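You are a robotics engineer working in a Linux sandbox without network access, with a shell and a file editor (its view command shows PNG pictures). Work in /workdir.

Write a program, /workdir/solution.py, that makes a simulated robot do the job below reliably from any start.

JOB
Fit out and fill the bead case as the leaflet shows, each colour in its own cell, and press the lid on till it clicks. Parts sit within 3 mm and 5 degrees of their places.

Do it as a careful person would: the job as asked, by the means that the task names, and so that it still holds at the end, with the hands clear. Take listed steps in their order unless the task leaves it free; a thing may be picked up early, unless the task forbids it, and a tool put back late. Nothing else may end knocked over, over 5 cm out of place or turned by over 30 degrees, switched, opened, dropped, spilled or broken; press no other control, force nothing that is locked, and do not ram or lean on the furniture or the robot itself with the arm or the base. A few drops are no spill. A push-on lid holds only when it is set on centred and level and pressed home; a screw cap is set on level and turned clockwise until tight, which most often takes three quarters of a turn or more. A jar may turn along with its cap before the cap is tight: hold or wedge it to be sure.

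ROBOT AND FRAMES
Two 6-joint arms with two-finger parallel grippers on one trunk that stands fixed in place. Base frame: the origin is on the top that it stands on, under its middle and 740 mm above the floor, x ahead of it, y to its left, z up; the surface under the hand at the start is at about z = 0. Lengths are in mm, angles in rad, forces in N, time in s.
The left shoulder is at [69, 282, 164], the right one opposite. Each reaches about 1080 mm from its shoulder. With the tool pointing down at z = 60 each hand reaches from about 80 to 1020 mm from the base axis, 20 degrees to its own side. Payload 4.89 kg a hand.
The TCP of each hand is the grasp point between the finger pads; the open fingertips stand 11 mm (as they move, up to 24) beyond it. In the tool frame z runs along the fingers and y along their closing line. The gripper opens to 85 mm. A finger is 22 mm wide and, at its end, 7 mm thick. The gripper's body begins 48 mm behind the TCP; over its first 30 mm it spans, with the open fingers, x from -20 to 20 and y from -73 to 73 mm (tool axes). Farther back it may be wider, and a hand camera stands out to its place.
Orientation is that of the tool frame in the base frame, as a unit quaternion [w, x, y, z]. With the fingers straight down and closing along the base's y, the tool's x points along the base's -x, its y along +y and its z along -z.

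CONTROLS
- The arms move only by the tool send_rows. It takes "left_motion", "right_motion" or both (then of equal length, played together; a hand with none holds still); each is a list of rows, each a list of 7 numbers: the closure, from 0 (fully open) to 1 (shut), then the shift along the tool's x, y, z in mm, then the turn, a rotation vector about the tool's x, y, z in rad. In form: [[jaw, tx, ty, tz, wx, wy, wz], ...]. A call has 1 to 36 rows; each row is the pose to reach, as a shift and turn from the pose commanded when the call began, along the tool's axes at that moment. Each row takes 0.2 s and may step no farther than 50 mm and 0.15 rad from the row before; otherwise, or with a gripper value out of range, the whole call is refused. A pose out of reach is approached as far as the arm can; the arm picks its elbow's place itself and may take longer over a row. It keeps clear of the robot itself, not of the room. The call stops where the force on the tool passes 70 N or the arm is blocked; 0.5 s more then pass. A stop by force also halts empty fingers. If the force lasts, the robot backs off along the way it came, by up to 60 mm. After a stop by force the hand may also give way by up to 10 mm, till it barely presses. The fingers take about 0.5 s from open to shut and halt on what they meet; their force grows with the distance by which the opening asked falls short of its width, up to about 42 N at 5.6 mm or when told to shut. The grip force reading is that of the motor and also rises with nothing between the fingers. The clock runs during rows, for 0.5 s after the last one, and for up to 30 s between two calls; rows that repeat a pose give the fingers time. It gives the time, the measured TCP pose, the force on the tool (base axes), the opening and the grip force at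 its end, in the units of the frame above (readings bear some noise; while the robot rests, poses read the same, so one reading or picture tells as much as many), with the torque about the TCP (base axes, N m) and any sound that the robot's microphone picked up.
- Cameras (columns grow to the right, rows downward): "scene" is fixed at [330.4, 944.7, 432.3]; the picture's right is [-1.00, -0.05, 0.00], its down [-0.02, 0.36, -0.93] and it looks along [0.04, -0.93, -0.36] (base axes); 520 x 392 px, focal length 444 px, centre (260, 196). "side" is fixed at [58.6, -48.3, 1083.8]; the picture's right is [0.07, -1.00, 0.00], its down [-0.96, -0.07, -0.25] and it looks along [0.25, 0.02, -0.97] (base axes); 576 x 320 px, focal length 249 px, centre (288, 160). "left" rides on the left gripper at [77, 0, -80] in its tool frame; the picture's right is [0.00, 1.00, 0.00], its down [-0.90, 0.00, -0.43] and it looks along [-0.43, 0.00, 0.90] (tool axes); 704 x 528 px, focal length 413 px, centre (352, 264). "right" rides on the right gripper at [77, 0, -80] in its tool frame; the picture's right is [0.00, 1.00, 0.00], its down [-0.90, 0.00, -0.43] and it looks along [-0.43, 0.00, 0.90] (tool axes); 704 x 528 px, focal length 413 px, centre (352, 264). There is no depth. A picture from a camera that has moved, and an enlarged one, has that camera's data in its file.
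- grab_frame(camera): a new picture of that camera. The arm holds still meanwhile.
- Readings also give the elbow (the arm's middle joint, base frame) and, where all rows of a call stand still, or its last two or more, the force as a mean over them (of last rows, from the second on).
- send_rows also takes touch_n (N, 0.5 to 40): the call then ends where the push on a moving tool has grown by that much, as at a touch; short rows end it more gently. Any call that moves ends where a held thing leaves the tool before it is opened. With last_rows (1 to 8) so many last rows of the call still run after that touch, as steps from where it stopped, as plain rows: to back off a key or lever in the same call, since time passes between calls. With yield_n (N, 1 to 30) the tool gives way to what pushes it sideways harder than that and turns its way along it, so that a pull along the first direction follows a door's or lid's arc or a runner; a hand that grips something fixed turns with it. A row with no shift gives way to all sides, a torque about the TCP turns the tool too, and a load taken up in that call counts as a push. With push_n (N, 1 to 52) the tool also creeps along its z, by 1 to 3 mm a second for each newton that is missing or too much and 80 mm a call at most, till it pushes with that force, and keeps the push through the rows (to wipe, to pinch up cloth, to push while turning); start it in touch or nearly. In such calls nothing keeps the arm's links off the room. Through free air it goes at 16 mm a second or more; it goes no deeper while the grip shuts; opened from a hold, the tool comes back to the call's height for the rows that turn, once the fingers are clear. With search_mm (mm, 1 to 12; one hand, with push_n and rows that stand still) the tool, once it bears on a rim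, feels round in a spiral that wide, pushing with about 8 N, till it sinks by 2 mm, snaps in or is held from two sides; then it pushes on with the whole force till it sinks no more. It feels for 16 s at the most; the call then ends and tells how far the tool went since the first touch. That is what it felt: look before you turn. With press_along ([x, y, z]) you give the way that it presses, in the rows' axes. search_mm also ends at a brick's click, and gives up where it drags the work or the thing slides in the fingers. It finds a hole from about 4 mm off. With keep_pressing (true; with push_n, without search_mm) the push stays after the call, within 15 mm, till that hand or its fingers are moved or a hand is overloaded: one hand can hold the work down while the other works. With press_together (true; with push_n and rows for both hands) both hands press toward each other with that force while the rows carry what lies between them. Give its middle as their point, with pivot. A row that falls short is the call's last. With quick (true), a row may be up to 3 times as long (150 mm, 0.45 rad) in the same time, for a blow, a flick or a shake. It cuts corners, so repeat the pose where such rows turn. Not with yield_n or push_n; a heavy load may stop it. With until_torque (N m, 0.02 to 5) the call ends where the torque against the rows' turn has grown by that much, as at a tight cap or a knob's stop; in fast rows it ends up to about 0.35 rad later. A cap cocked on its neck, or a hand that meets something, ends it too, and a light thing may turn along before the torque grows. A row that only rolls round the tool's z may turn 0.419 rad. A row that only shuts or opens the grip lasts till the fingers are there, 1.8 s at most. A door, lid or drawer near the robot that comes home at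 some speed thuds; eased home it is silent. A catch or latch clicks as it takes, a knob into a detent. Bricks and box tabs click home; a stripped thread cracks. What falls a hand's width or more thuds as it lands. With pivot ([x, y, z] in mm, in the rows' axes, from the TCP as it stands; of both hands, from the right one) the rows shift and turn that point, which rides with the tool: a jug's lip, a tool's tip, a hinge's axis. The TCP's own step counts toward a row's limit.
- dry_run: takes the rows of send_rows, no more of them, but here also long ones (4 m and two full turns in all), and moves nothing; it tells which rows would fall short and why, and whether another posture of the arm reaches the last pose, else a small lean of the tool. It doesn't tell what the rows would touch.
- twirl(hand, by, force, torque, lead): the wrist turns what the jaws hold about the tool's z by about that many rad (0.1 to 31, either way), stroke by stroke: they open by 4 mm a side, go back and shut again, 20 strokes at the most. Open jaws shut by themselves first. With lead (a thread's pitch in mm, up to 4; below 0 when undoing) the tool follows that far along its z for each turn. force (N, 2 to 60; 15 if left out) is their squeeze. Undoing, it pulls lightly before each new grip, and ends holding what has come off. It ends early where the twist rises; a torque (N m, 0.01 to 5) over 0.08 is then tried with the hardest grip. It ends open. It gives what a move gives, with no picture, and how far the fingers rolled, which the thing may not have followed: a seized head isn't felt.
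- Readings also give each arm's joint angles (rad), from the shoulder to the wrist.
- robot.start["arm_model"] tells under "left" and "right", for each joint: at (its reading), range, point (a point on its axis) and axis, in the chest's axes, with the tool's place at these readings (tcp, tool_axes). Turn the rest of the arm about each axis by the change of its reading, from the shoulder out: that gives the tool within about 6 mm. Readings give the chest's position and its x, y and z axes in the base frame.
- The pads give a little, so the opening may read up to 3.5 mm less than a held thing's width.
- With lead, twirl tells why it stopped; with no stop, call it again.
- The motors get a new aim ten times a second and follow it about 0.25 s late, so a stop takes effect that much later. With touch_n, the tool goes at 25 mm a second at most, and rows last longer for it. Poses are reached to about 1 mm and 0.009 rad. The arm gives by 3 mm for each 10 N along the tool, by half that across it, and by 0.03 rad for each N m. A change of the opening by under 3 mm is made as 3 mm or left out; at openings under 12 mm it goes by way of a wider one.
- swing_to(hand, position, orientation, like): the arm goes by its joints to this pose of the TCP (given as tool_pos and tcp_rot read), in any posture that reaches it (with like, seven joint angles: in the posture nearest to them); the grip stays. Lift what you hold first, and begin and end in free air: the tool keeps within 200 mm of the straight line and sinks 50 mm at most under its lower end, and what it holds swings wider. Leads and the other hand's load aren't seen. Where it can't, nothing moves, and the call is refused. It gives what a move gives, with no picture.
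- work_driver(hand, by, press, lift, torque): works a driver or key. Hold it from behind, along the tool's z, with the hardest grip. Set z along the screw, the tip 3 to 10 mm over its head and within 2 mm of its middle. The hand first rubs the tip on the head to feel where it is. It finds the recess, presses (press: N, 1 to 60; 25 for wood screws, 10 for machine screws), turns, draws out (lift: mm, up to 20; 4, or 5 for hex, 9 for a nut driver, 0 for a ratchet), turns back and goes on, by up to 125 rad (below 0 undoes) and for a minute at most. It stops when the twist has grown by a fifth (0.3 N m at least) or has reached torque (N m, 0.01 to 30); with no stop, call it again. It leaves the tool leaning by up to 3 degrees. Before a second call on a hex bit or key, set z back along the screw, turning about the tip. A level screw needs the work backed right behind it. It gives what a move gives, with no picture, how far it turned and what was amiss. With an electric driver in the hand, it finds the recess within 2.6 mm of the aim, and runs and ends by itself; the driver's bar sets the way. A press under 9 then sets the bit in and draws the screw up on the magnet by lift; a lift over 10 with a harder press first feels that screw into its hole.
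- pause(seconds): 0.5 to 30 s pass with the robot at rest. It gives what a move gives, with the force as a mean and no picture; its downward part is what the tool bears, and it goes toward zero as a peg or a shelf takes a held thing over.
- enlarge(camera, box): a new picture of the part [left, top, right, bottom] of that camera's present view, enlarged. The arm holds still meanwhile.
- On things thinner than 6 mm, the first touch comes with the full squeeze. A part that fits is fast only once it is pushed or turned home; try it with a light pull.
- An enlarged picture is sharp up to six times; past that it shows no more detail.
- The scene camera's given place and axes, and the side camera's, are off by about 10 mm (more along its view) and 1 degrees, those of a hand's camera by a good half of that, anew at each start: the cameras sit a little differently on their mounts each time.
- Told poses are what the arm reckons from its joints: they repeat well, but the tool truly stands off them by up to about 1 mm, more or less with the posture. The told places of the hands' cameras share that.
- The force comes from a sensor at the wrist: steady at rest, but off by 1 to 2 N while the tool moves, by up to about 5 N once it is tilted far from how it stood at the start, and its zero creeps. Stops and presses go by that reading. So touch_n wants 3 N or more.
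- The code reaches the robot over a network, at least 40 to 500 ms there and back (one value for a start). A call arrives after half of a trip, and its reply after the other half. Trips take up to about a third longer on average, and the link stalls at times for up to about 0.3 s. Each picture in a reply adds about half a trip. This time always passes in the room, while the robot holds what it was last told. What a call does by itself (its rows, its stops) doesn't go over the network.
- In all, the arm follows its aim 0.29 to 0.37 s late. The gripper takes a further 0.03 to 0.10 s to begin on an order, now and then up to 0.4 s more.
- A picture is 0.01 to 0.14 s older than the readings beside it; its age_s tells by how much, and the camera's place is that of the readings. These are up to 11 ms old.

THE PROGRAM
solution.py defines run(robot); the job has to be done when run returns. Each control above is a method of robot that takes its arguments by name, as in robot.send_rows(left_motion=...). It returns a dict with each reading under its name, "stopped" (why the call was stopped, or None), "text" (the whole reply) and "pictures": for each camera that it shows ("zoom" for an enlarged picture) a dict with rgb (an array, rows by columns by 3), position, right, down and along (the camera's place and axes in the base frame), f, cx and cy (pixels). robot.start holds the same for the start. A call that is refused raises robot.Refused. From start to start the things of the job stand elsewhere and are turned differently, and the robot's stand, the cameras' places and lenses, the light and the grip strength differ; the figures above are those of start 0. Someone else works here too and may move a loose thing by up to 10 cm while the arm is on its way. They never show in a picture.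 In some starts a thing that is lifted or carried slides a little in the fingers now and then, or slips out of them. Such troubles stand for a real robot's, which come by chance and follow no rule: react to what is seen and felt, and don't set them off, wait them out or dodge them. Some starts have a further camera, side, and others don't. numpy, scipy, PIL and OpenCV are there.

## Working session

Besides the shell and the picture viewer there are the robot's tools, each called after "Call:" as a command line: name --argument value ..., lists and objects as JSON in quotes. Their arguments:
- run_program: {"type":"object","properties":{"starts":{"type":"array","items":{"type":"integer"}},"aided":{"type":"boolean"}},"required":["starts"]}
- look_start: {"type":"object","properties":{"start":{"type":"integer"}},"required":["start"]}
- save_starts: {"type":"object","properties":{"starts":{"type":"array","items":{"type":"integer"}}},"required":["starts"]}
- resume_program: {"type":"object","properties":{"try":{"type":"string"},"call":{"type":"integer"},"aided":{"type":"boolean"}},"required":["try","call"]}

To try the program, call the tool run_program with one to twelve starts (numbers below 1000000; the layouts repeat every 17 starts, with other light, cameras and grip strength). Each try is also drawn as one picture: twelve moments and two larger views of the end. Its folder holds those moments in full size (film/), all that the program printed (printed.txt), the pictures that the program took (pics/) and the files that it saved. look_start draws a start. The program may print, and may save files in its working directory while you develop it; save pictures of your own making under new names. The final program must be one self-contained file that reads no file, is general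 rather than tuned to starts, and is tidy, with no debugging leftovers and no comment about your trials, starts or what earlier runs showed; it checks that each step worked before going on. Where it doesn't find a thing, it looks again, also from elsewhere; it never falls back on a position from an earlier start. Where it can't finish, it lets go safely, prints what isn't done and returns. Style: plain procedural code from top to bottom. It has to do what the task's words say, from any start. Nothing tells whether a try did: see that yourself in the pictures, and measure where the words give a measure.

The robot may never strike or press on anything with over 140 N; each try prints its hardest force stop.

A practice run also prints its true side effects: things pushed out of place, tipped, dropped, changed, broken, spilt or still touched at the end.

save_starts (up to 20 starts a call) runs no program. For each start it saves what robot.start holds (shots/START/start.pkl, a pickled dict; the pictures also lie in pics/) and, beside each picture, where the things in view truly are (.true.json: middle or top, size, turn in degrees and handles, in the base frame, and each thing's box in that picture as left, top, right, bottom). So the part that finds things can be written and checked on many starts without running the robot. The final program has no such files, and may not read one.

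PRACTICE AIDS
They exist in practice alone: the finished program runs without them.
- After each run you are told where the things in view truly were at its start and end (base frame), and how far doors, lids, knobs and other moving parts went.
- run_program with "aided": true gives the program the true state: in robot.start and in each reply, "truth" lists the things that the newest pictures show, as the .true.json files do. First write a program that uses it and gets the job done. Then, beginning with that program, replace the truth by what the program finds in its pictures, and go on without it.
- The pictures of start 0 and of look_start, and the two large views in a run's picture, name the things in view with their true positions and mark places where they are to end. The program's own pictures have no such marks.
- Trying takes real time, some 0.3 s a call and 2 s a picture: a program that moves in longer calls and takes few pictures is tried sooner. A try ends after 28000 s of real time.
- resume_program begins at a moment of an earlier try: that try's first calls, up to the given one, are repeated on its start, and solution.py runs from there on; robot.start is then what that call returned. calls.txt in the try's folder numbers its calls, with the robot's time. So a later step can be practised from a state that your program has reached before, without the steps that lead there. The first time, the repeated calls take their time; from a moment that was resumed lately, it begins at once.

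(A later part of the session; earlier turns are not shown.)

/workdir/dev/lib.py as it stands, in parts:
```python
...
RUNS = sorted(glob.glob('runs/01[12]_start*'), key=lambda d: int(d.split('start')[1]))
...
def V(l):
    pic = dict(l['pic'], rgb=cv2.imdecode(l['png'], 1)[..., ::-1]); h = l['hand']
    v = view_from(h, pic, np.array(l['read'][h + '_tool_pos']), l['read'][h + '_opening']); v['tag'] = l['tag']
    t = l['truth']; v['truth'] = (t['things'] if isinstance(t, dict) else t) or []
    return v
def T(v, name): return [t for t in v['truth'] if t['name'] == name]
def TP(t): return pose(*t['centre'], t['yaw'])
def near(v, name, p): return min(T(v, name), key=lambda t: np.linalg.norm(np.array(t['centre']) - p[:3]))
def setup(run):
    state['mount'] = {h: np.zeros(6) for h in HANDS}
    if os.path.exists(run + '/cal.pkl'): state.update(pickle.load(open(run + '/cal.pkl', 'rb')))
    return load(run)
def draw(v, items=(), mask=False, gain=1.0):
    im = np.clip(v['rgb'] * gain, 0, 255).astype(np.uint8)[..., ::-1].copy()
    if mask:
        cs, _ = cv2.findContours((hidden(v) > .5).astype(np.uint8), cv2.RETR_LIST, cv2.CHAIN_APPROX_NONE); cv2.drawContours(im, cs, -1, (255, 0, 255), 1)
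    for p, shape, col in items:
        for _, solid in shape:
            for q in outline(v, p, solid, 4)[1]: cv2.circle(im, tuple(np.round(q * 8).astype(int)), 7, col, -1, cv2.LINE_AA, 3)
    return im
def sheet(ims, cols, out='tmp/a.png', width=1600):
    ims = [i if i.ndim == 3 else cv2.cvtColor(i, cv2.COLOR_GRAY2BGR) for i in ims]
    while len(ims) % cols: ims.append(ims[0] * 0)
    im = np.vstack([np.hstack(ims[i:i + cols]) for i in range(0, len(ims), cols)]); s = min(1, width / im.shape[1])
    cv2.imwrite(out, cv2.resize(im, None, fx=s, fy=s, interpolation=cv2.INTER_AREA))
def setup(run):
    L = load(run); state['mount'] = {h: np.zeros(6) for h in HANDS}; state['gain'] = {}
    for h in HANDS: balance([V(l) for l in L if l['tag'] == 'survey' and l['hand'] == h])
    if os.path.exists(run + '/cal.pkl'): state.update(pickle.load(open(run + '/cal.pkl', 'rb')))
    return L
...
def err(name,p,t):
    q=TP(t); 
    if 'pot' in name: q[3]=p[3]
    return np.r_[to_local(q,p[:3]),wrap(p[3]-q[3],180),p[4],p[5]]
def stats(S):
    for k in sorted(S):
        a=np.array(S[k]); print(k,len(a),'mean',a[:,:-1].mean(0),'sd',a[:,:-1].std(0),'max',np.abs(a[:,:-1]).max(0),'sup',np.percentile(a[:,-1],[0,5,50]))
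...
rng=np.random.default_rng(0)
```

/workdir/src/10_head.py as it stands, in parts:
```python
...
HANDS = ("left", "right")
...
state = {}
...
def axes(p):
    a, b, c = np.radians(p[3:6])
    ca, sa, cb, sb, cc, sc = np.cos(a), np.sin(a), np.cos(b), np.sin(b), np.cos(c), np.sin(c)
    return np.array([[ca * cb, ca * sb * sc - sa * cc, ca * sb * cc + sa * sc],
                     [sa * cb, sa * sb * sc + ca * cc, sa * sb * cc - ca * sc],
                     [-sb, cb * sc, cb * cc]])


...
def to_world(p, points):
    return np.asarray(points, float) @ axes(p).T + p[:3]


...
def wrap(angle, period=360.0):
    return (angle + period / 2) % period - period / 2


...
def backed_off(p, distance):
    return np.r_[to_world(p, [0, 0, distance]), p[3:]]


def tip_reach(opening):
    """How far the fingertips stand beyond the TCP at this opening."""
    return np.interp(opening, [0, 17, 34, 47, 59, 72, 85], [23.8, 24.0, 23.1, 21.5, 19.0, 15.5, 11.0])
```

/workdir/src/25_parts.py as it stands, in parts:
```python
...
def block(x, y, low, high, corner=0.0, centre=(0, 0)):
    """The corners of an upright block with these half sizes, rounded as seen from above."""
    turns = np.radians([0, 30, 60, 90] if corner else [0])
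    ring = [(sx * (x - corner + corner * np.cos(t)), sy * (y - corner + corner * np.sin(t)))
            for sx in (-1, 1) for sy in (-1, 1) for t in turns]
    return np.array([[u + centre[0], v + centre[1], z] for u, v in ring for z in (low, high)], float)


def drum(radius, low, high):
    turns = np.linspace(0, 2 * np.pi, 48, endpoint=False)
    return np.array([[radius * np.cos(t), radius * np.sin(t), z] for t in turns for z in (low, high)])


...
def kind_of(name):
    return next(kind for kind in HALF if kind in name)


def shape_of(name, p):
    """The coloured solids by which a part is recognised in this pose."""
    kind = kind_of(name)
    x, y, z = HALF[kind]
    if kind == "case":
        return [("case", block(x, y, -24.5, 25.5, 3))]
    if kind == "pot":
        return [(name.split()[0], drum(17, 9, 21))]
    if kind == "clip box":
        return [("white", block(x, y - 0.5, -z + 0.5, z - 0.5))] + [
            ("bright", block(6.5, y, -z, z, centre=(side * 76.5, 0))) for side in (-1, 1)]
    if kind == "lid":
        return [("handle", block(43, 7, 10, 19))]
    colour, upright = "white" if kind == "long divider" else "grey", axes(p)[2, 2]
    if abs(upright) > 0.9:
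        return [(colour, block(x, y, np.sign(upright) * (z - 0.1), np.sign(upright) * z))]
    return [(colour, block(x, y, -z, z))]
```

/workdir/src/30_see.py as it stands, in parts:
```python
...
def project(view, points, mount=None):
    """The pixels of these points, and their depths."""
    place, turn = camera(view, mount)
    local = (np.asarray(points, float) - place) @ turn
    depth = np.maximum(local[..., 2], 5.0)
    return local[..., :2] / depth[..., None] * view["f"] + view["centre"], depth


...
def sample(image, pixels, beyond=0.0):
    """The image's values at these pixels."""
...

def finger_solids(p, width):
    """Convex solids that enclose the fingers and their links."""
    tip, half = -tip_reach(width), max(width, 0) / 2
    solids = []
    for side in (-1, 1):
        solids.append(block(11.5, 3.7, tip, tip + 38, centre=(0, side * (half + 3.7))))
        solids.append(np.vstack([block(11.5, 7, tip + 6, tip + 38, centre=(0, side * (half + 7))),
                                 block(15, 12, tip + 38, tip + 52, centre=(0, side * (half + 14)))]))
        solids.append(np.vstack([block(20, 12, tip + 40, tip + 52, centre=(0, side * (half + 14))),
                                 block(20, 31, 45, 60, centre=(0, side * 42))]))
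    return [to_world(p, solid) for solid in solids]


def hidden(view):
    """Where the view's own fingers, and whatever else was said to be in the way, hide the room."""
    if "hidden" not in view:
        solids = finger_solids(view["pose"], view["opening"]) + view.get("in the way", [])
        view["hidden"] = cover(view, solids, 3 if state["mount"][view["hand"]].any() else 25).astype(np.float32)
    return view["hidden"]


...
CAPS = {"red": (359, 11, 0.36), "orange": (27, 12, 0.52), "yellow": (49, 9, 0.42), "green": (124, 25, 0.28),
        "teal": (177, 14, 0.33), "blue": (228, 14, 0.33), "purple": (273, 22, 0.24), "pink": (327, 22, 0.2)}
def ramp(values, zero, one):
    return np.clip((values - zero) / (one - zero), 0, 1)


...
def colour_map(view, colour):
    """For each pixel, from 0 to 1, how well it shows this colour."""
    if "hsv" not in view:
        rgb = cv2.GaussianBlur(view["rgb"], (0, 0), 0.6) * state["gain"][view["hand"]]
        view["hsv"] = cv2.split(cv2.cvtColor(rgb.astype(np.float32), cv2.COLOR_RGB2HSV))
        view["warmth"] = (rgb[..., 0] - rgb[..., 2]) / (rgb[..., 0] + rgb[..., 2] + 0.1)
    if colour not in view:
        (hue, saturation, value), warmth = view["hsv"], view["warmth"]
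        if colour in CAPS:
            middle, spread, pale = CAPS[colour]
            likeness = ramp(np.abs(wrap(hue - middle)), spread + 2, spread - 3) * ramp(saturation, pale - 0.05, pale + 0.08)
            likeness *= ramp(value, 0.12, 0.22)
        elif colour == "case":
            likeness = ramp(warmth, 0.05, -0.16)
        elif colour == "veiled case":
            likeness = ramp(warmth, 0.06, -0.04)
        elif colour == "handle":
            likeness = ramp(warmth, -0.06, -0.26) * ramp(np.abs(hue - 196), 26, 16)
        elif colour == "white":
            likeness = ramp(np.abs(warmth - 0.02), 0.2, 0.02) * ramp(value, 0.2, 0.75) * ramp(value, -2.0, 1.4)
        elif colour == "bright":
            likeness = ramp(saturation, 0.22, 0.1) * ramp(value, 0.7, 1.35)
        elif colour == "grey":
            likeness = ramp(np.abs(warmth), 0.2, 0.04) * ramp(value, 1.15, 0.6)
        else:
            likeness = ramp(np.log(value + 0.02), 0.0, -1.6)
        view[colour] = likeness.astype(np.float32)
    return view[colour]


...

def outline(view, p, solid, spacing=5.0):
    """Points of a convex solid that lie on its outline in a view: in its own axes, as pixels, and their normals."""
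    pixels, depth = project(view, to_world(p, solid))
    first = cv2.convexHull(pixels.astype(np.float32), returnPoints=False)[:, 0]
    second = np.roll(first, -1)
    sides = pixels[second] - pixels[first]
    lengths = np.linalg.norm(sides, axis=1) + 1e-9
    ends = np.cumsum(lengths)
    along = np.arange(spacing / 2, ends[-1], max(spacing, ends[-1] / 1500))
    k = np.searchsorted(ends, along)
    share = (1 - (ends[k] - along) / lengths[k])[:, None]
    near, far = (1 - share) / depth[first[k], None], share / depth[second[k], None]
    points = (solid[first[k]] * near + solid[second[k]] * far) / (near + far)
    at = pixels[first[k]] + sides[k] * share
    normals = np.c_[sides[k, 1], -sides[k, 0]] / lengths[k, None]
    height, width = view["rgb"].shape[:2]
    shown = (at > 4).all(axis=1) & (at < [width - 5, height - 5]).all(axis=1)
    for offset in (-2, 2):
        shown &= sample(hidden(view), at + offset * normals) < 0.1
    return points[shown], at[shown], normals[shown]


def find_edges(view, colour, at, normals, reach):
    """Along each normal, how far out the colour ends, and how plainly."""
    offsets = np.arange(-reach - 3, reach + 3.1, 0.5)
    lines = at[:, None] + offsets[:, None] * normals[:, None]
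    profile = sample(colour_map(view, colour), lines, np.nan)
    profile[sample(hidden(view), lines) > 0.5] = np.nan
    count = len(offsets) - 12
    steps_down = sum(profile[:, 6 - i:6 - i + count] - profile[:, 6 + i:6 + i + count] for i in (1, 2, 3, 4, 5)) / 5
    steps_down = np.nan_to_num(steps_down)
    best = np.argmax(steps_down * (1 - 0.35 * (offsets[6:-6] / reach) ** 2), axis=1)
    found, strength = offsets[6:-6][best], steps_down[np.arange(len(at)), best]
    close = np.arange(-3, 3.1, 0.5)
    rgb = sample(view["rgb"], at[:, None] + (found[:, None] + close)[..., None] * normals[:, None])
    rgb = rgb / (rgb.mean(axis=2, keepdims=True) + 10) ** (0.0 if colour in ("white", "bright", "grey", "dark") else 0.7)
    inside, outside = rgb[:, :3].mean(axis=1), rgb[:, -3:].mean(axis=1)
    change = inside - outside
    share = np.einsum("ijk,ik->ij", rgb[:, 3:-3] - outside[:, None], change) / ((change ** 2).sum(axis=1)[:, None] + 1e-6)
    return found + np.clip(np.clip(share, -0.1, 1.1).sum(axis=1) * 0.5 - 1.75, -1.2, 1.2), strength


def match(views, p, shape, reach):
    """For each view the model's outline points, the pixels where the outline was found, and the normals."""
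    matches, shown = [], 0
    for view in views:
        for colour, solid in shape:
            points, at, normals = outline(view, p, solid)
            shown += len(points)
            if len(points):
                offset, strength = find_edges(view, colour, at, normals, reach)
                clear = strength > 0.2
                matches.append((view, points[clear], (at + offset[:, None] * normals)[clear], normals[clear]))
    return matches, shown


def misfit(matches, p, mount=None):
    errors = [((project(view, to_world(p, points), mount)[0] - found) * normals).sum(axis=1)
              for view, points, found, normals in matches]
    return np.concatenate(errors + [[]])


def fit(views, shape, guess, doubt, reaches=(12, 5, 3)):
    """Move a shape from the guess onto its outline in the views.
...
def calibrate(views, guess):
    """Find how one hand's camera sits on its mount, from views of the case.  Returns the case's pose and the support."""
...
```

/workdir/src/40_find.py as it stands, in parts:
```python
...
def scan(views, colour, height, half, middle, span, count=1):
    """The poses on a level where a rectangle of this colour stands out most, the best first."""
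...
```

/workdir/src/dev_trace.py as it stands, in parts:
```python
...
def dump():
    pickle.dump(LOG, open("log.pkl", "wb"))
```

```bash
cd /workdir; python - <<'E'
s=open('src/30_see.py').read()
old=s[s.index('    ends = np.cumsum(lengths)'):s.index('    near, far = (1 - share)')]
new='''    corners = len(lengths) <= 8
    counts = np.where(corners & (lengths > 3), np.maximum(lengths / spacing, 4), lengths / spacing)
    ends = np.cumsum(counts)
    along = np.arange(0.5, ends[-1], max(1.0, ends[-1] / 1500))
    k = np.searchsorted(ends, along)
    share = (1 - (ends[k] - along) / counts[k])[:, None]
'''
s=s.replace(old,new)
open('src/30_see.py','w').write(s)
E
cat > tmp/t5.py <<'E'
exec(open('/workdir/dev/lib.py').read())
S=defaultdict(list); t0=time.time()
TN={'long divider':'long divider','short divider':'short divider','bead pot':'pot','clip box':'clip box','case lid':'lid'}
def capcolour(v,p):
    px=project(v,to_world(p,drum(10,21,21)))[0]
    return max(CAPS,key=lambda c:sample(colour_map(v,c),px).mean())
for run in RUNS:
    L=setup(run)
    for i,l in enumerate(L):
        w=l['tag'].split(' ',1)
        if w[0]!='set': continue
        v=V(l); tn=w[1]
        t=near(v,tn,backed_off(v['pose'],-20)); tc=T(v,'bead case')[0]
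        name=TN[tn] if tn!='bead pot' else capcolour(v,TP(t))+' pot'
        g=TP(t)+np.r_[rng.normal(0,.5,2),rng.normal(0,1.5),0,0,0]
        if 'pot' not in name: g[3]=v['pose'][3]
        doubt={'pot':(3,3,3,0,0,0),'lid':(2,1,3,1,2,2),'clip box':(2,1,3,1,3,1)}.get(kind_of(name),(2,1,2,1,2,0))
        p,s=fit([v],shape_of(name,g),g,doubt,(12,5,3))
        e=err(name,p,t); e[:3]=(p[:3]-TP(t)[:3])@axes(v['pose']*[1,1,1,1,0,0])
        S[kind_of(name),'held'].append(np.r_[e[:5],s])
        if np.abs(e[:2]).max()>2.2 or s<.3: print(run,i,name,e[:5],round(s,2),t['tilt'])
        if name!='lid': v['in the way']=[to_world(p,block(*HALF[kind_of(name)][:2],-HALF[kind_of(name)][2],HALF[kind_of(name)][2]))]; v.pop('hidden')
        gc=TP(tc)+np.r_[rng.normal(0,1,2),0,rng.normal(0,.5),0,0]
        sh=shape_of('case',gc)
        if name=='lid': sh=[('veiled case',sh[0][1])]
        c,s=fit([v],sh,gc,(4,4,0,2,0,0),(12,5,3)); q=TP(tc); q[:3]=to_world(q,[0,.5,0])
        ec=np.r_[(c[:3]-q[:3])@axes(v['pose']*[1,1,1,1,0,0]),wrap(c[3]-q[3])]
        S[kind_of(name),'case'].append(np.r_[ec[[0,1,3]],s]); S[kind_of(name),'rel'].append(np.r_[(ec-e[:4])[[0,1,3]],s])
        if np.abs(ec[:2]).max()>2.2 or s<.3: print(run,i,name,'case',ec,round(s,2))
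stats(S); print(time.time()-t0)
E
python tmp/t5.py
```

```text
runs/012_start0 66 red pot [ 3.05 -0.1  -3.73  0.   -0.  ] 0.98 0
runs/012_start0 74 orange pot [ 2.28 -0.62 -2.39  0.   -0.  ] 1.0 1
runs/012_start0 82 yellow pot [ 3.03 -0.59 -2.6   0.   -0.  ] 0.96 0
runs/012_start0 90 green pot [ 3.39 -1.26 -3.81  0.   -0.  ] 0.96 1
runs/012_start0 103 teal pot case [ 3.41  0.18  0.   -0.08] 0.75
runs/012_start0 111 blue pot [ 2.88 -1.22 -2.24  0.   -0.  ] 0.93 1
runs/012_start0 149 lid [ 3.54  0.05 -4.6   0.62 -2.63] 0.81 0
runs/012_start0 149 lid case [ 3.57 -0.43  0.   -0.17] 0.57
runs/011_start1 52 short divider case [ 2.81 -1.28  0.   -0.09] 0.74
runs/011_start1 60 short divider case [ 2.8  -1.27  0.   -0.18] 0.69
runs/011_start1 89 yellow pot [ 2.69  0.31 -2.63  0.   -0.  ] 1.0 1
runs/011_start1 110 teal pot [ 3.1  -0.73 -1.99  0.   -0.  ] 0.96 0
runs/011_start1 110 teal pot case [4.76 0.23 0.   0.14] 0.75
runs/011_start1 126 purple pot [ 3.3  -0.74 -3.25  0.   -0.  ] 0.94 1
runs/011_start1 139 pink pot [ 2.29 -0.41 -2.43  0.   -0.  ] 0.9 1
runs/011_start1 156 lid [ 2.37  0.11 -4.43  0.54 -1.58] 0.8 0
runs/012_start2 44 short divider case [3.14 0.11 0.   0.04] 0.78
runs/012_start2 52 short divider case [ 3.03 -0.15  0.   -0.11] 0.76
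runs/012_start2 73 red pot [ 2.77 -0.51 -3.    0.   -0.  ] 0.98 1
runs/012_start2 81 orange pot [ 2.77 -0.26 -3.49  0.   -0.  ] 1.0 0
runs/012_start2 94 yellow pot [ 2.73  0.22 -4.33  0.   -0.  ] 0.98 1
runs/012_start2 107 green pot [ 2.61  0.37 -3.86  0.   -0.  ] 0.91 0
runs/012_start2 115 teal pot [ 2.41 -0.85 -3.34  0.   -0.  ] 0.84 0
runs/012_start2 115 teal pot case [ 2.91 -0.51  0.   -0.28] 0.67
runs/012_start2 123 blue pot [ 2.7  -0.22 -2.75  0.   -0.  ] 0.95 0
runs/012_start2 131 purple pot [ 3.35 -0.67 -3.9   0.   -0.  ] 0.93 1
runs/012_start2 139 pink pot [ 2.4  -0.84 -2.78  0.   -0.  ] 0.84 0
runs/012_start2 156 lid [ 3.73  0.77 -4.65  0.21 -1.64] 0.84 0
runs/012_start3 68 red pot [ 2.76 -0.1  -2.38  0.   -0.  ] 0.92 0
runs/012_start3 76 orange pot [ 3.17  0.18 -3.42  0.   -0.  ] 1.0 0
runs/012_start3 97 green pot [ 2.28 -0.26 -3.13  0.   -0.  ] 0.87 0
runs/012_start3 97 green pot case [ 2.82 -0.1   0.   -0.08] 0.8
runs/012_start3 105 teal pot [ 2.44  0.59 -3.31  0.   -0.  ] 0.96 1
runs/012_start3 118 blue pot [ 3.21  0.42 -2.99  0.   -0.  ] 0.92 0
runs/012_start3 126 purple pot [ 3.45  0.28 -3.67  0.   -0.  ] 0.88 0
runs/012_start3 139 pink pot case [ 2.72 -0.5   0.   -0.17] 0.68
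runs/012_start3 156 lid [ 2.97 -0.32 -6.26  0.15  0.12] 0.68 0
runs/012_start4 68 red pot [ 3.45  1.91 -4.09  0.   -0.  ] 0.98 1
runs/012_start4 76 orange pot [ 2.78  1.19 -3.51  0.   -0.  ] 1.0 1
runs/012_start4 89 yellow pot [ 3.11 -0.47 -3.06  0.   -0.  ] 1.0 0
runs/012_start4 99 green pot [ 3.31  1.78 -3.51  0.   -0.  ] 0.95 0
runs/012_start4 107 teal pot [ 2.89 -0.71 -2.92  0.   -0.  ] 0.94 0
runs/012_start4 107 teal pot case [ 3.44 -0.12  0.   -0.06] 0.82
runs/012_start4 115 blue pot [ 3.07  1.34 -4.04  0.   -0.  ] 0.91 1
runs/012_start4 123 purple pot [ 2.35 -0.07 -3.06  0.   -0.  ] 0.94 1
runs/012_start4 131 pink pot [ 2.67  0.16 -3.24  0.   -0.  ] 0.92 0
runs/012_start4 148 lid [ 2.64  0.98 -3.07 -0.58 -1.77] 0.71 0
runs/011_start5 76 orange pot [ 2.59  0.12 -3.27  0.   -0.  ] 1.0 1
runs/011_start5 97 green pot [ 2.28 -0.2  -3.43  0.   -0.  ] 0.98 0
runs/011_start5 117 teal pot case [ 3.26 -0.81  0.   -0.07] 0.76
runs/011_start5 125 blue pot [ 2.4   0.64 -3.79  0.   -0.  ] 0.94 0
runs/011_start5 158 lid [ 2.55  0.19 -4.23 -0.24 -2.2 ] 0.84 0
runs/011_start5 158 lid case [ 4.05  0.15  0.   -0.01] 0.98
runs/012_start6 52 short divider case [ 2.37 -0.31  0.   -0.27] 0.75
runs/012_start6 60 short divider [ 0.48 -0.19 -1.28 -0.06 -0.  ] 0.0 0
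runs/012_start6 60 short divider case [ 2.23 -0.35  0.   -0.33] 0.75
runs/012_start6 68 red pot [ 3.63  0.37 -3.91  0.   -0.  ] 0.98 0
runs/012_start6 78 orange pot [ 3.32 -0.19 -2.42  0.   -0.  ] 0.98 0
runs/012_start6 86 yellow pot [ 2.77 -0.28 -3.04  0.   -0.  ] 0.96 1
runs/012_start6 99 green pot [ 2.81  0.79 -3.92  0.   -0.  ] 0.94 1
runs/012_start6 99 green pot case [ 2.52 -0.3   0.   -0.22] 0.8
runs/012_start6 112 teal pot [ 3.26 -0.36 -3.9   0.   -0.  ] 0.94 1
runs/012_start6 112 teal pot case [ 3.22 -0.07  0.   -0.2 ] 0.74
runs/012_start6 120 blue pot [ 2.5  -0.35 -2.38  0.   -0.  ] 0.94 0
runs/012_start6 120 blue pot case [ 2.4  -0.14  0.   -0.27] 0.79
runs/012_start6 128 purple pot [ 2.76 -0.2  -3.58  0.   -0.  ] 0.92 0
runs/012_start6 153 lid [ 4.06  0.05 -4.29  0.36 -2.31] 0.85 0
runs/012_start6 153 lid case [ 3.35 -0.1   0.   -0.27] 0.92
runs/012_start7 82 red pot [ 2.47  0.66 -3.66  0.   -0.  ] 1.0 0
runs/012_start7 90 orange pot [ 2.59  0.37 -3.67  0.   -0.  ] 1.0 0
runs/012_start7 106 green pot [ 3.83  0.9  -4.35  0.   -0.  ] 1.0 0
runs/012_start7 119 teal pot [ 2.62  0.8  -3.81  0.   -0.  ] 0.91 0
runs/012_start7 127 blue pot [ 3.24  0.79 -3.84  0.   -0.  ] 0.98 1
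runs/012_start7 135 purple pot [ 2.42  0.2  -2.82  0.   -0.  ] 0.91 0
runs/012_start7 165 lid [ 2.85  0.62 -3.27  0.28 -1.64] 0.71 0
runs/012_start8 76 orange pot [ 3.2  -0.89 -3.15  0.   -0.  ] 0.94 1
runs/012_start8 84 yellow pot [ 2.63 -1.84 -1.87  0.   -0.  ] 0.96 1
runs/012_start8 92 green pot [ 2.95  0.19 -4.27  0.   -0.  ] 1.0 0
runs/012_start8 100 teal pot [ 2.66 -0.72 -3.58  0.   -0.  ] 0.88 1
runs/012_start8 108 blue pot [ 2.68 -1.11 -2.86  0.   -0.  ] 0.88 0
runs/012_start8 116 purple pot [ 2.86 -1.41 -2.9   0.   -0.  ] 0.89 1
runs/012_start8 124 pink pot [ 3.43 -1.24 -1.94  0.   -0.  ] 0.81 1
runs/012_start8 124 pink pot case [ 4.25 -1.79  0.    0.01] 0.69
runs/012_start8 150 lid [ 3.    0.75 -3.19  0.06 -0.57] 0.59 4
runs/012_start9 44 short divider case [ 2.33 -0.37  0.   -0.04] 0.76
runs/012_start9 73 red pot [ 2.69  0.59 -4.55  0.   -0.  ] 1.0 0
runs/012_start9 81 orange pot [ 2.83  0.86 -3.59  0.   -0.  ] 1.0 0
runs/012_start9 89 yellow pot [ 2.27  0.68 -3.68  0.   -0.  ] 1.0 1
runs/012_start9 97 green pot [ 2.66  1.02 -3.37  0.   -0.  ] 0.91 1
runs/012_start9 105 teal pot [ 2.91 -0.89 -2.75  0.   -0.  ] 0.92 1
runs/012_start9 105 teal pot case [ 4.6  -0.21  0.    0.07] 0.8
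runs/012_start9 113 blue pot [ 2.45 -0.52 -2.72  0.   -0.  ] 0.96 0
runs/012_start9 121 purple pot [ 2.83 -0.28 -3.26  0.   -0.  ] 0.96 0
runs/012_start9 134 pink pot [ 2.41 -0.22 -2.79  0.   -0.  ] 0.83 0
runs/012_start9 151 lid [ 3.18  0.61 -3.77  0.05 -1.09] 0.93 0
runs/012_start10 44 short divider case [ 3.23 -0.28  0.    0.29] 0.86
runs/012_start10 58 short divider case [3.38 0.06 0.   0.3 ] 0.82
runs/012_start10 66 short divider case [ 3.28 -0.19  0.   -0.1 ] 0.88
runs/012_start10 74 red pot [ 3.09  0.77 -3.5   0.   -0.  ] 1.0 0
runs/012_start10 82 orange pot [ 3.31  1.1  -3.83  0.   -0.  ] 1.0 1
runs/012_start10 98 green pot [ 3.32  0.52 -3.61  0.   -0.  ] 0.96 1
runs/012_start10 106 teal pot [ 2.7  -0.38 -3.94  0.   -0.  ] 0.98 0
runs/012_start10 114 blue pot [ 2.69  0.87 -3.19  0.   -0.  ] 0.96 0
runs/012_start11 36 long divider [-0.46 -0.03  5.01 -0.58  4.65] 0.23 0
runs/012_start11 44 short divider case [ 4.01 -0.18  0.   -0.22] 0.77
runs/012_start11 52 short divider [-0.22  0.71 -1.    0.01 -0.  ] 0.0 0
runs/012_start11 52 short divider case [ 3.31 -0.34  0.   -0.24] 0.76
runs/012_start11 60 short divider [ 0.09 -0.2  -0.76  0.59  1.13] 0.0 0
runs/012_start11 60 short divider case [ 3.75 -0.64  0.   -0.14] 0.77
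runs/012_start11 68 red pot [ 3.48  0.03 -2.72  0.   -0.  ] 0.91 1
runs/012_start11 76 orange pot [ 2.6  -0.74 -3.85  0.   -0.  ] 0.98 0
runs/012_start11 84 yellow pot [ 3.44 -0.33 -3.47  0.   -0.  ] 1.0 0
runs/012_start11 97 green pot [ 3.1  -0.19 -3.45  0.   -0.  ] 0.94 1
runs/012_start11 97 green pot case [ 3.26 -0.54  0.   -0.07] 0.8
runs/012_start11 105 teal pot [ 3.08 -0.13 -3.91  0.   -0.  ] 0.96 1
runs/012_start11 113 blue pot [ 3.18 -0.6  -3.42  0.   -0.  ] 0.98 1
runs/012_start11 123 purple pot [ 3.75 -0.6  -4.12  0.   -0.  ] 0.96 0
runs/012_start11 131 pink pot [ 3.51 -0.47 -3.44  0.   -0.  ] 0.89 0
runs/012_start11 148 lid [ 3.43 -0.04 -3.98  0.26 -1.26] 0.9 0
runs/012_start12 68 red pot [ 3.04 -0.69 -4.59  0.   -0.  ] 0.96 1
runs/012_start12 76 orange pot [ 3.06 -1.01 -4.03  0.   -0.  ] 0.98 0
runs/012_start12 102 green pot [ 2.39 -1.25 -3.51  0.   -0.  ] 0.96 1
runs/012_start12 110 teal pot [ 2.59  0.1  -3.96  0.   -0.  ] 0.83 0
runs/012_start12 110 teal pot case [2.99 0.64 0.   0.35] 0.76
runs/012_start12 118 blue pot [ 2.54 -1.   -4.12  0.   -0.  ] 1.0 1
runs/012_start12 126 purple pot [ 2.5  -1.05 -4.28  0.   -0.  ] 1.0 0
runs/012_start12 134 pink pot [ 2.27  0.83 -3.49  0.   -0.  ] 0.89 0
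runs/012_start12 151 lid [ 3.34 -0.58 -4.81  0.13 -1.6 ] 0.91 0
runs/012_start13 44 short divider [ 2.47 -0.79  3.19 -0.03  1.14] 0.0 1
runs/012_start13 68 red pot [ 2.5  -0.04 -2.75  0.   -0.  ] 0.94 0
runs/012_start13 84 yellow pot [ 2.94 -1.06 -3.01  0.   -0.  ] 0.98 0
runs/012_start13 97 green pot [ 2.69  0.35 -3.47  0.   -0.  ] 0.93 0
runs/012_start13 110 teal pot [ 3.07 -0.58 -3.13  0.   -0.  ] 0.94 1
runs/012_start13 110 teal pot case [3.83 0.36 0.   0.4 ] 0.82
runs/012_start13 118 blue pot [ 2.32 -0.54 -3.15  0.   -0.  ] 0.96 0
runs/012_start13 126 purple pot [ 2.57  0.38 -3.43  0.   -0.  ] 0.96 0
runs/012_start13 156 lid [ 3.82  0.44 -4.44  0.23 -2.49] 0.85 0
('clip box', 'case') 14 mean [ 0.07 -0.17 -0.08] sd [0.7  0.5  0.16] max [1.84 1.69 0.35] sup [0.98 0.98 1.  ]
('clip box', 'held') 14 mean [-0.19 -0.13 -0.72 -0.    0.63] sd [0.75 0.6  2.35 0.22 1.27] max [1.87 1.8  5.1  0.49 3.03] sup [0.53 0.55 0.73]
('clip box', 'rel') 14 mean [ 0.26 -0.04 -0.08] sd [0.83 0.49 0.35] max [2.23 1.05 0.75] sup [0.98 0.98 1.  ]
('lid', 'case') 14 mean [ 0.86  0.04 -0.02] sd [1.53 0.51 0.19] max [4.05 1.06 0.5 ] sup [0.57 0.62 0.94]
('lid', 'held') 14 mean [ 3.11  0.28 -4.18  0.12 -1.69] sd [0.57 0.43 0.8  0.32 0.8 ] max [4.06 0.98 6.26 0.62 2.98] sup [0.59 0.65 0.82]
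('lid', 'rel') 14 mean [-2.25 -0.24 -0.15] sd [1.44 0.52 0.39] max [3.45 1.14 0.79] sup [0.57 0.62 0.94]
('long divider', 'case') 26 mean [ 0.04 -0.38 -0.08] sd [0.69 0.6  0.23] max [1.37 2.08 0.51] sup [0.97 0.98 1.  ]
('long divider', 'held') 26 mean [-0.07 -0.48  1.68 -0.08  2.05] sd [0.48 0.48 2.35 0.22 2.13] max [1.02 1.45 6.9  0.58 6.46] sup [0.23 0.5  0.96]
('long divider', 'rel') 26 mean [0.11 0.1  0.  ] sd [0.99 0.56 0.3 ] max [1.88 1.31 0.62] sup [0.97 0.98 1.  ]
('pot', 'case') 112 mean [ 0.66 -0.12 -0.07] sd [1.28 0.56 0.17] max [4.76 1.79 1.02] sup [0.6  0.74 1.  ]
('pot', 'held') 112 mean [ 2.64 -0.12 -3.25  0.    0.  ] sd [0.55 0.69 0.61 0.   0.  ] max [3.83 1.91 4.59 0.   0.  ] sup [0.77 0.84 0.96]
('pot', 'rel') 112 mean [-1.99  0.01 -0.07] sd [1.29 0.54 0.17] max [4.07 1.2  1.02] sup [0.6  0.74 1.  ]
('short divider', 'case') 42 mean [ 1.71 -0.22 -0.04] sd [1.18 0.35 0.22] max [4.01 1.28 0.64] sup [0.58 0.7  0.78]
('short divider', 'held') 42 mean [-0.15 -0.24 -0.59  0.03 -0.32] sd [0.68 0.36 1.53 0.24 0.47] max [2.47 0.89 3.97 0.59 1.67] sup [0.   0.   0.84]
('short divider', 'rel') 42 mean [ 1.86  0.02 -0.07] sd [1.26 0.42 0.29] max [4.2  1.06 0.73] sup [0.58 0.7  0.78]
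15.987110376358032
```

```bash
cd /workdir; cat > tmp/t6.py <<'E'
exec(open('/workdir/dev/lib.py').read())
ims=[]
for run,i in (('runs/011_start1',110),('runs/012_start11',44),('runs/012_start11',52),('runs/012_start2',156)):
    L=setup(run); v=V(L[i]); q=TP(T(v,'bead case')[0]); q[:3]=to_world(q,[0,.5,0])
    c,s=fit([v],shape_of('case',q),q,(4,4,0,2,0,0),(12,5,3))
    rim=[('x',block(93,71,25.9,26,3))]
    ims.append(draw(v,[(q,shape_of('case',q)+rim,(0,0,255)),(c,shape_of('case',q),(0,255,0))],mask=True,gain=1.2))
sheet(ims,2)
E
python tmp/t6.py
```

```text
(no output)
```

View /workdir/tmp/a.png

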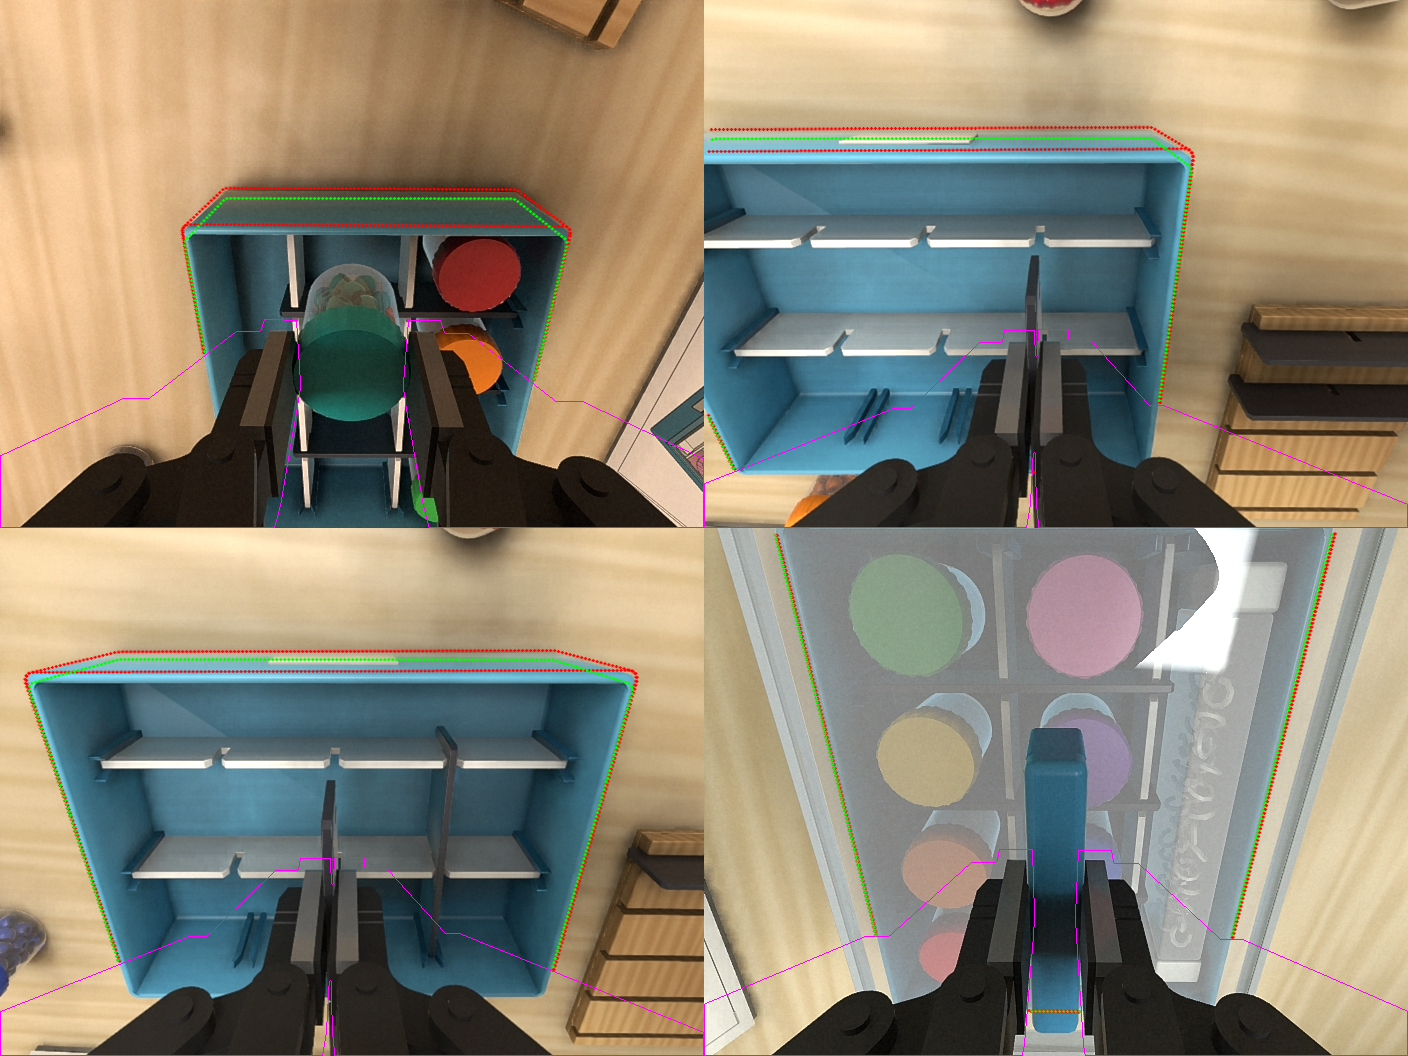

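```bash
cd /workdir; cat > tmp/t6.py <<'E'
exec(open('/workdir/dev/lib.py').read())
ims=[]
for run,i,box in (('runs/011_start1',110,(160,160,360,310)),('runs/012_start11',44,(330,90,530,240)),('runs/012_start2',17,(90,50,290,200)),('runs/012_start2',4,(500,300,700,450)),('runs/012_start2',0,(504,30,704,180)),('runs/012_start2',11,(30,100,230,250))):
    L=setup(run); v=V(L[i]); q=TP(T(v,'bead case')[0]); q[:3]=to_world(q,[0,.5,0])
    im=draw(v,gain=1.3)[box[1]:box[3],box[0]:box[2]]; im=cv2.resize(im,None,fx=2.6,fy=2.6,interpolation=cv2.INTER_CUBIC)
    for z in (-26,26):
        ring=np.array([[-93,-71,z],[93,-71,z],[93,71,z],[-93,71,z],[-93,-71,z]])
        pts=np.vstack([np.linspace(ring[k],ring[k+1],30) for k in range(4)])
        for u in (project(v,to_world(q,pts))[0]-box[:2]+.5)*2.6-.5: cv2.circle(im,tuple(np.round(u).astype(int)),1,(0,0,255),-1)
    ims.append(im)
sheet(ims,3)
E
python tmp/t6.py
```

```text
(no output)
```

View /workdir/tmp/a.png

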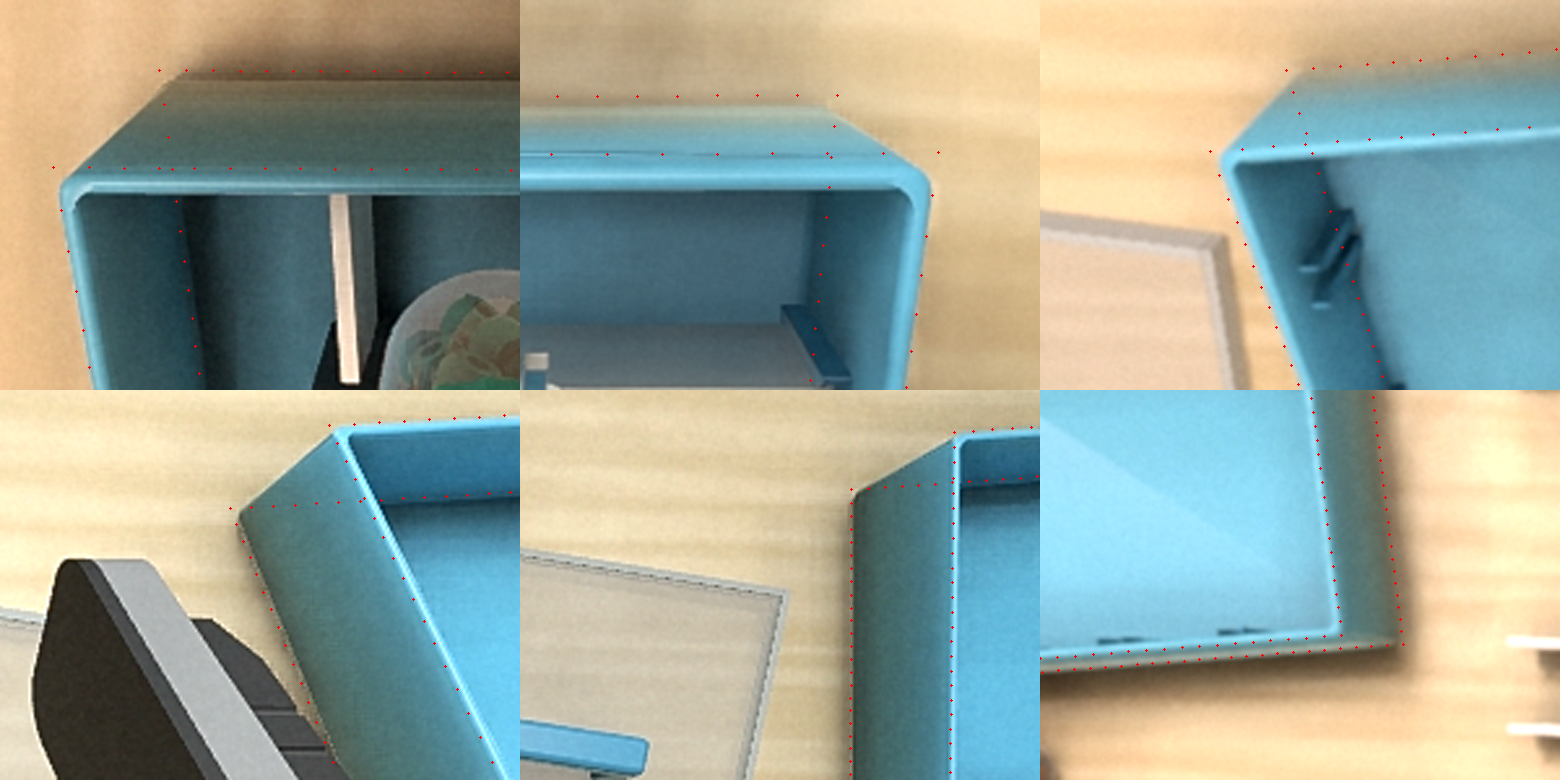

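```bash
cd /workdir; python - <<'E'
s=open('src/30_see.py').read()
old=s[s.index('def finger_solids'):s.index('def hidden')]
new='''def finger_solids(p, width):
    """Convex solids that enclose the fingers and their links."""
    tip, half = -tip_reach(width), max(width, 0) / 2
    solids = []
    for side in (-1, 1):
        solids += [block(11.3, 3.7, tip, tip + 38, centre=(0, side * (half + 3.7))),
                   np.vstack([block(7.5, 1, tip + 6, tip + 7, centre=(0, side * (half + 9))),
                              block(7.5, 6.5, tip + 14, tip + 40, centre=(0, side * (half + 7)))]),
                   np.vstack([block(19.5, 6, tip + 39, tip + 51, 0, (0, side * (half + 17))),
                              block(19.5, 12, 52, 60, 0, (0, side * 14))]),
                   np.vstack([block(8, 11, tip + 38, tip + 56, 0, (0, side * (half + 14))),
                              block(8, 12, 42, 60, 0, (0, side * (0.3 * half + 52)))])]
    return [to_world(p, solid) for solid in solids]


'''
s=s.replace(old,new)
open('src/30_see.py','w').write(s)
E
cat > tmp/t6.py <<'E'
exec(open('/workdir/dev/lib.py').read())
ims=[]
L=setup('runs/012_start2')
for i in (42,156,147,39,143,15):
    v=V(L[i]); im=draw(v,gain=1.0); im=(255*(im/255.)**.6).astype(np.uint8)
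    for k,sol in enumerate(finger_solids(v['pose'],v['opening'])):
        px=project(v,sol)[0]; cv2.polylines(im,[cv2.convexHull(np.round(px).astype(np.int32))],True,[(0,0,255),(0,255,0),(255,0,255),(255,255,0)][k%4],1)
    ims.append(im[278:])
    print(v['opening'])
sheet(ims,2)
E
python tmp/t6.py
```

```text
2.9
14.1
20.0
24.0
42.4
85.1
```

View /workdir/tmp/a.png

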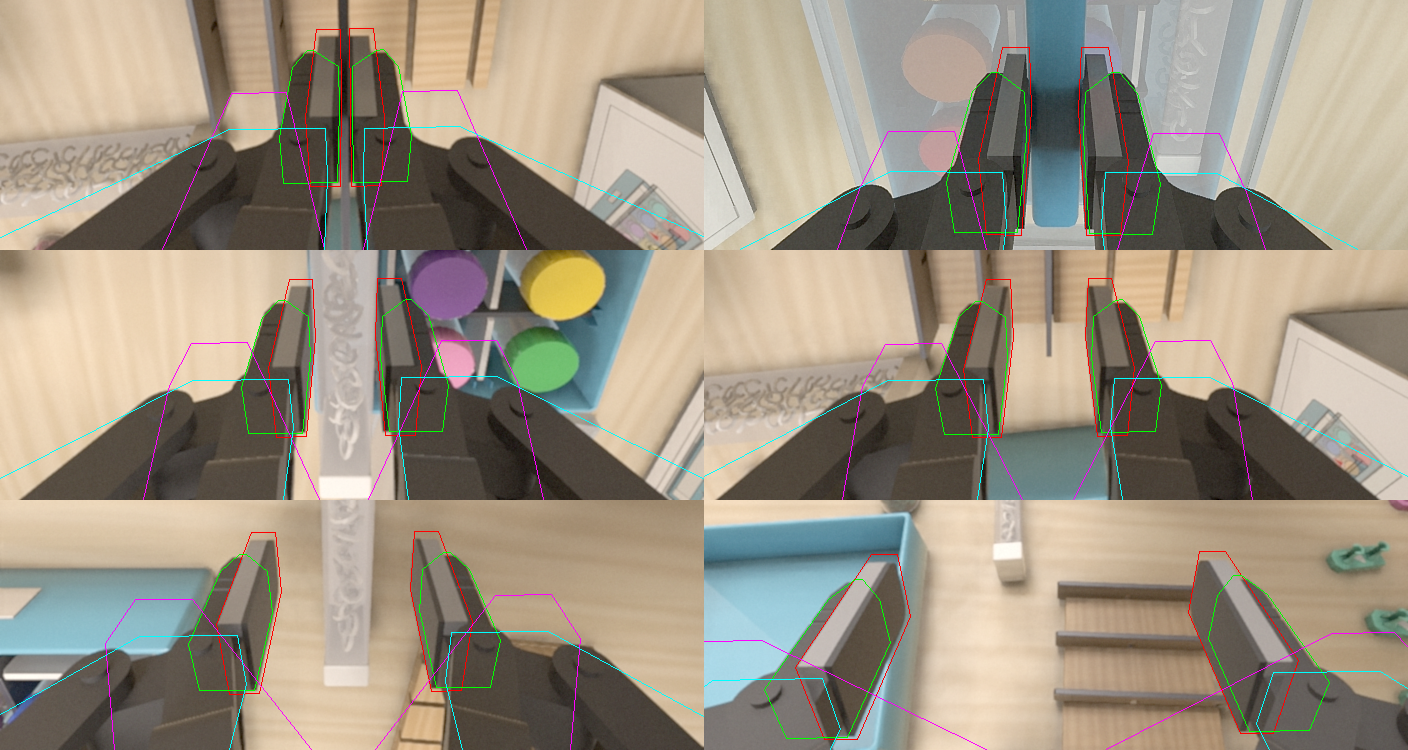

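```bash
cd /workdir; python - <<'E'
s=open('src/30_see.py').read()
old=s[s.index('                   np.vstack([block(19.5, 6'):s.index('    return [to_world(p, solid) for solid in solids]')]
new='''                   np.vstack([block(7, 11, tip + 39, tip + 56, 0, (0, side * (half + 13))),
                              block(7, 12, 47, 60, 0, (0, side * (0.3 * half + 48)))])]
'''
s=s.replace(old,new)
s=s.replace('''def outline(view, p, solid, spacing=5.0):
    """Points of a convex solid that lie on its outline in a view: in its own axes, as pixels, and their normals."""''','''def outline(view, p, solid, level=None, spacing=5.0):
    """Points of a convex solid that lie on its outline in a view: in its own axes, as pixels, and their normals.

    With a level, only the points at that height of the solid count.
    """''')
s=s.replace('''    for offset in (-2, 2):
        shown &=''','''    if level is not None:
        shown &= np.abs(points[:, 2] - level) < 1.2
    for offset in (-2, 2):
        shown &=''')
s=s.replace('''        for colour, solid in shape:
            points, at, normals = outline(view, p, solid)''','''        for colour, *solid in shape:
            points, at, normals = outline(view, p, *solid)''')
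s=s.replace('''        elif colour == "veiled case":''','''        elif colour == "not rim":
            likeness = 1 - ramp(warmth, 0.0, -0.25) * ramp(np.log(value + 0.02), -1.1, 0.2)
        elif colour == "veiled case":''')
s=s.replace('("white", "bright", "grey", "dark")','("white", "bright", "grey", "dark", "not rim")')
open('src/30_see.py','w').write(s)
s=open('src/25_parts.py').read()
s=s.replace('''[("case", block(x, y, -24.5, 25.5, 3))]''','''[("case", np.vstack([block(x, y, -z, z - 1.2, 3), block(x - 0.9, y - 0.9, z - 0.2, z - 0.1, 2)]), z - 0.6),
                ("not rim", block(x - 3, y - 3, z - 0.8, z + 20), z - 0.8)]''')
s=s.replace('drum(17, 9, 21)','drum(16.5, 9, 21)')
open('src/25_parts.py','w').write(s)
s=open('dev/lib.py').read()
s=s.replace('''        for _, solid in shape:
            for q in outline(v, p, solid, 4)[1]''','''        for _, *solid in shape:
            for q in outline(v, p, *solid, spacing=4)[1]''')
open('dev/lib.py','w').write(s)
E
cat > tmp/t7.py <<'E'
exec(open('/workdir/dev/lib.py').read())
S=defaultdict(list); R=defaultdict(list)
for run in RUNS:
    L=setup(run); old=dict(state['mount']); state['mount']={h:np.zeros(6) for h in HANDS}
    for h in HANDS:
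        cal=[V(l) for l in L if l['tag']=='cal' and l['hand']==h]; sv=[V(l) for l in L if l['tag']=='survey' and l['hand']==h]
        g=scan(sv,'case',45,(93,71),(300,0),300)[0][1]; g[2]=26
        c,s=calibrate(cal,g); c,s=calibrate(cal+sv,c)
        q=TP(T(cal[0],'bead case')[0]); q[:3]=to_world(q,[0,.5,0])
        S['case'].append(np.r_[(c-q)[:2],wrap(c[3]-q[3],180),s]); S['mount'].append(np.r_[state['mount'][h],s]); S['change'].append(np.r_[state['mount'][h]-old[h],s])
        for k in (0,1):
            m,n=match(cal,c,shape_of('case',c)[k:k+1],3); e=misfit(m,c); R[k].append([np.median(e),np.median(np.abs(e)),len(e)/n])
    pickle.dump({'mount':state['mount']},open(run+'/cal.pkl','wb'))
stats(S); stats(R)
E
python tmp/t7.py
```

```text
case 28 mean [-0.08  0.02 -0.05] sd [0.61 0.46 0.28] max [1.84 1.28 0.53] sup [0.91 0.93 0.97]
change 28 mean [-0.08 -0.37  0.77 -0.    0.02 -0.04] sd [0.36 0.2  0.12 0.05 0.07 0.03] max [0.65 0.88 1.01 0.11 0.15 0.13] sup [0.91 0.93 0.97]
mount 28 mean [ 0.01  0.21  1.2  -0.05 -0.   -0.04] sd [3.24 3.91 7.61 0.36 0.34 0.35] max [ 5.84  7.41 17.28  0.93  0.68  0.76] sup [0.91 0.93 0.97]
0 28 mean [0.01 0.2 ] sd [0.02 0.05] max [0.05 0.3 ] sup [1. 1. 1.]
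1 28 mean [-0.35  0.42] sd [0.21 0.14] max [0.81 0.81] sup [0.51 0.65 0.99]
```

```bash
cd /workdir; sed -i 's/if np.abs(e\[:2\]).max()>2.2 or s<.3: print/if 0: print/; s/if np.abs(ec\[:2\]).max()>2.2 or s<.3: print/if 0: print/; s/sh=\[(.veiled case.,sh\[0\]\[1\])\]/sh=[("veiled case",*sh[0][1:])]/' tmp/t5.py; python tmp/t5.py
```

```text
('clip box', 'case') 14 mean [-0.5  -0.21 -0.06] sd [1.28 0.45 0.19] max [4.4  1.59 0.53] sup [0.9  0.92 0.97]
('clip box', 'held') 14 mean [-0.14 -0.11 -1.56  0.    0.07] sd [0.64 0.57 1.9  0.24 1.6 ] max [1.7  1.84 4.38 0.45 3.17] sup [0.56 0.57 0.71]
('clip box', 'rel') 14 mean [-0.36 -0.1  -0.06] sd [0.98 0.37 0.39] max [2.7  0.65 0.86] sup [0.9  0.92 0.97]
('lid', 'case') 14 mean [ 1.44 -0.11 -0.03] sd [2.41 0.5  0.18] max [7.35 0.86 0.46] sup [0.6  0.6  0.93]
('lid', 'held') 14 mean [ 3.06  0.09 -4.83  0.12 -1.64] sd [0.63 0.41 0.83 0.32 0.72] max [3.96 0.74 6.88 0.64 2.59] sup [0.56 0.59 0.83]
('lid', 'rel') 14 mean [-1.61 -0.2  -0.15] sd [2.16 0.53 0.37] max [3.74 1.13 0.77] sup [0.6  0.6  0.93]
('long divider', 'case') 26 mean [-0.04 -0.29 -0.09] sd [0.56 0.6  0.22] max [1.21 1.98 0.49] sup [0.98 0.98 0.99]
('long divider', 'held') 26 mean [-0.06 -0.31  1.42 -0.07  1.83] sd [0.46 0.51 2.43 0.23 2.19] max [1.02 1.4  6.74 0.66 6.25] sup [0.51 0.53 0.96]
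('long divider', 'rel') 26 mean [ 0.03  0.02 -0.02] sd [0.87 0.54 0.29] max [1.81 1.28 0.65] sup [0.98 0.98 0.99]
('pot', 'case') 112 mean [-0.07 -0.15 -0.06] sd [0.5  0.55 0.12] max [1.5  1.79 0.34] sup [0.87 0.94 0.99]
('pot', 'held') 112 mean [ 0.9  -0.14 -1.71  0.    0.  ] sd [0.52 0.6  0.51 0.   0.  ] max [1.92 1.8  2.87 0.   0.  ] sup [0.78 0.85 0.94]
('pot', 'rel') 112 mean [-0.97 -0.01 -0.06] sd [0.54 0.48 0.12] max [2.22 1.21 0.34] sup [0.87 0.94 0.99]
('short divider', 'case') 42 mean [ 0.12 -0.14 -0.07] sd [0.39 0.36 0.18] max [1.05 1.26 0.46] sup [0.81 0.88 0.97]
('short divider', 'held') 42 mean [-0.25 -0.12 -0.82 -0.01 -0.36] sd [0.67 0.37 1.57 0.21 0.44] max [1.95 0.85 3.98 0.56 1.45] sup [0.   0.28 0.85]
('short divider', 'rel') 42 mean [ 0.37 -0.02 -0.06] sd [0.69 0.36 0.25] max [1.99 0.83 0.6 ] sup [0.81 0.88 0.97]
14.715935707092285
```

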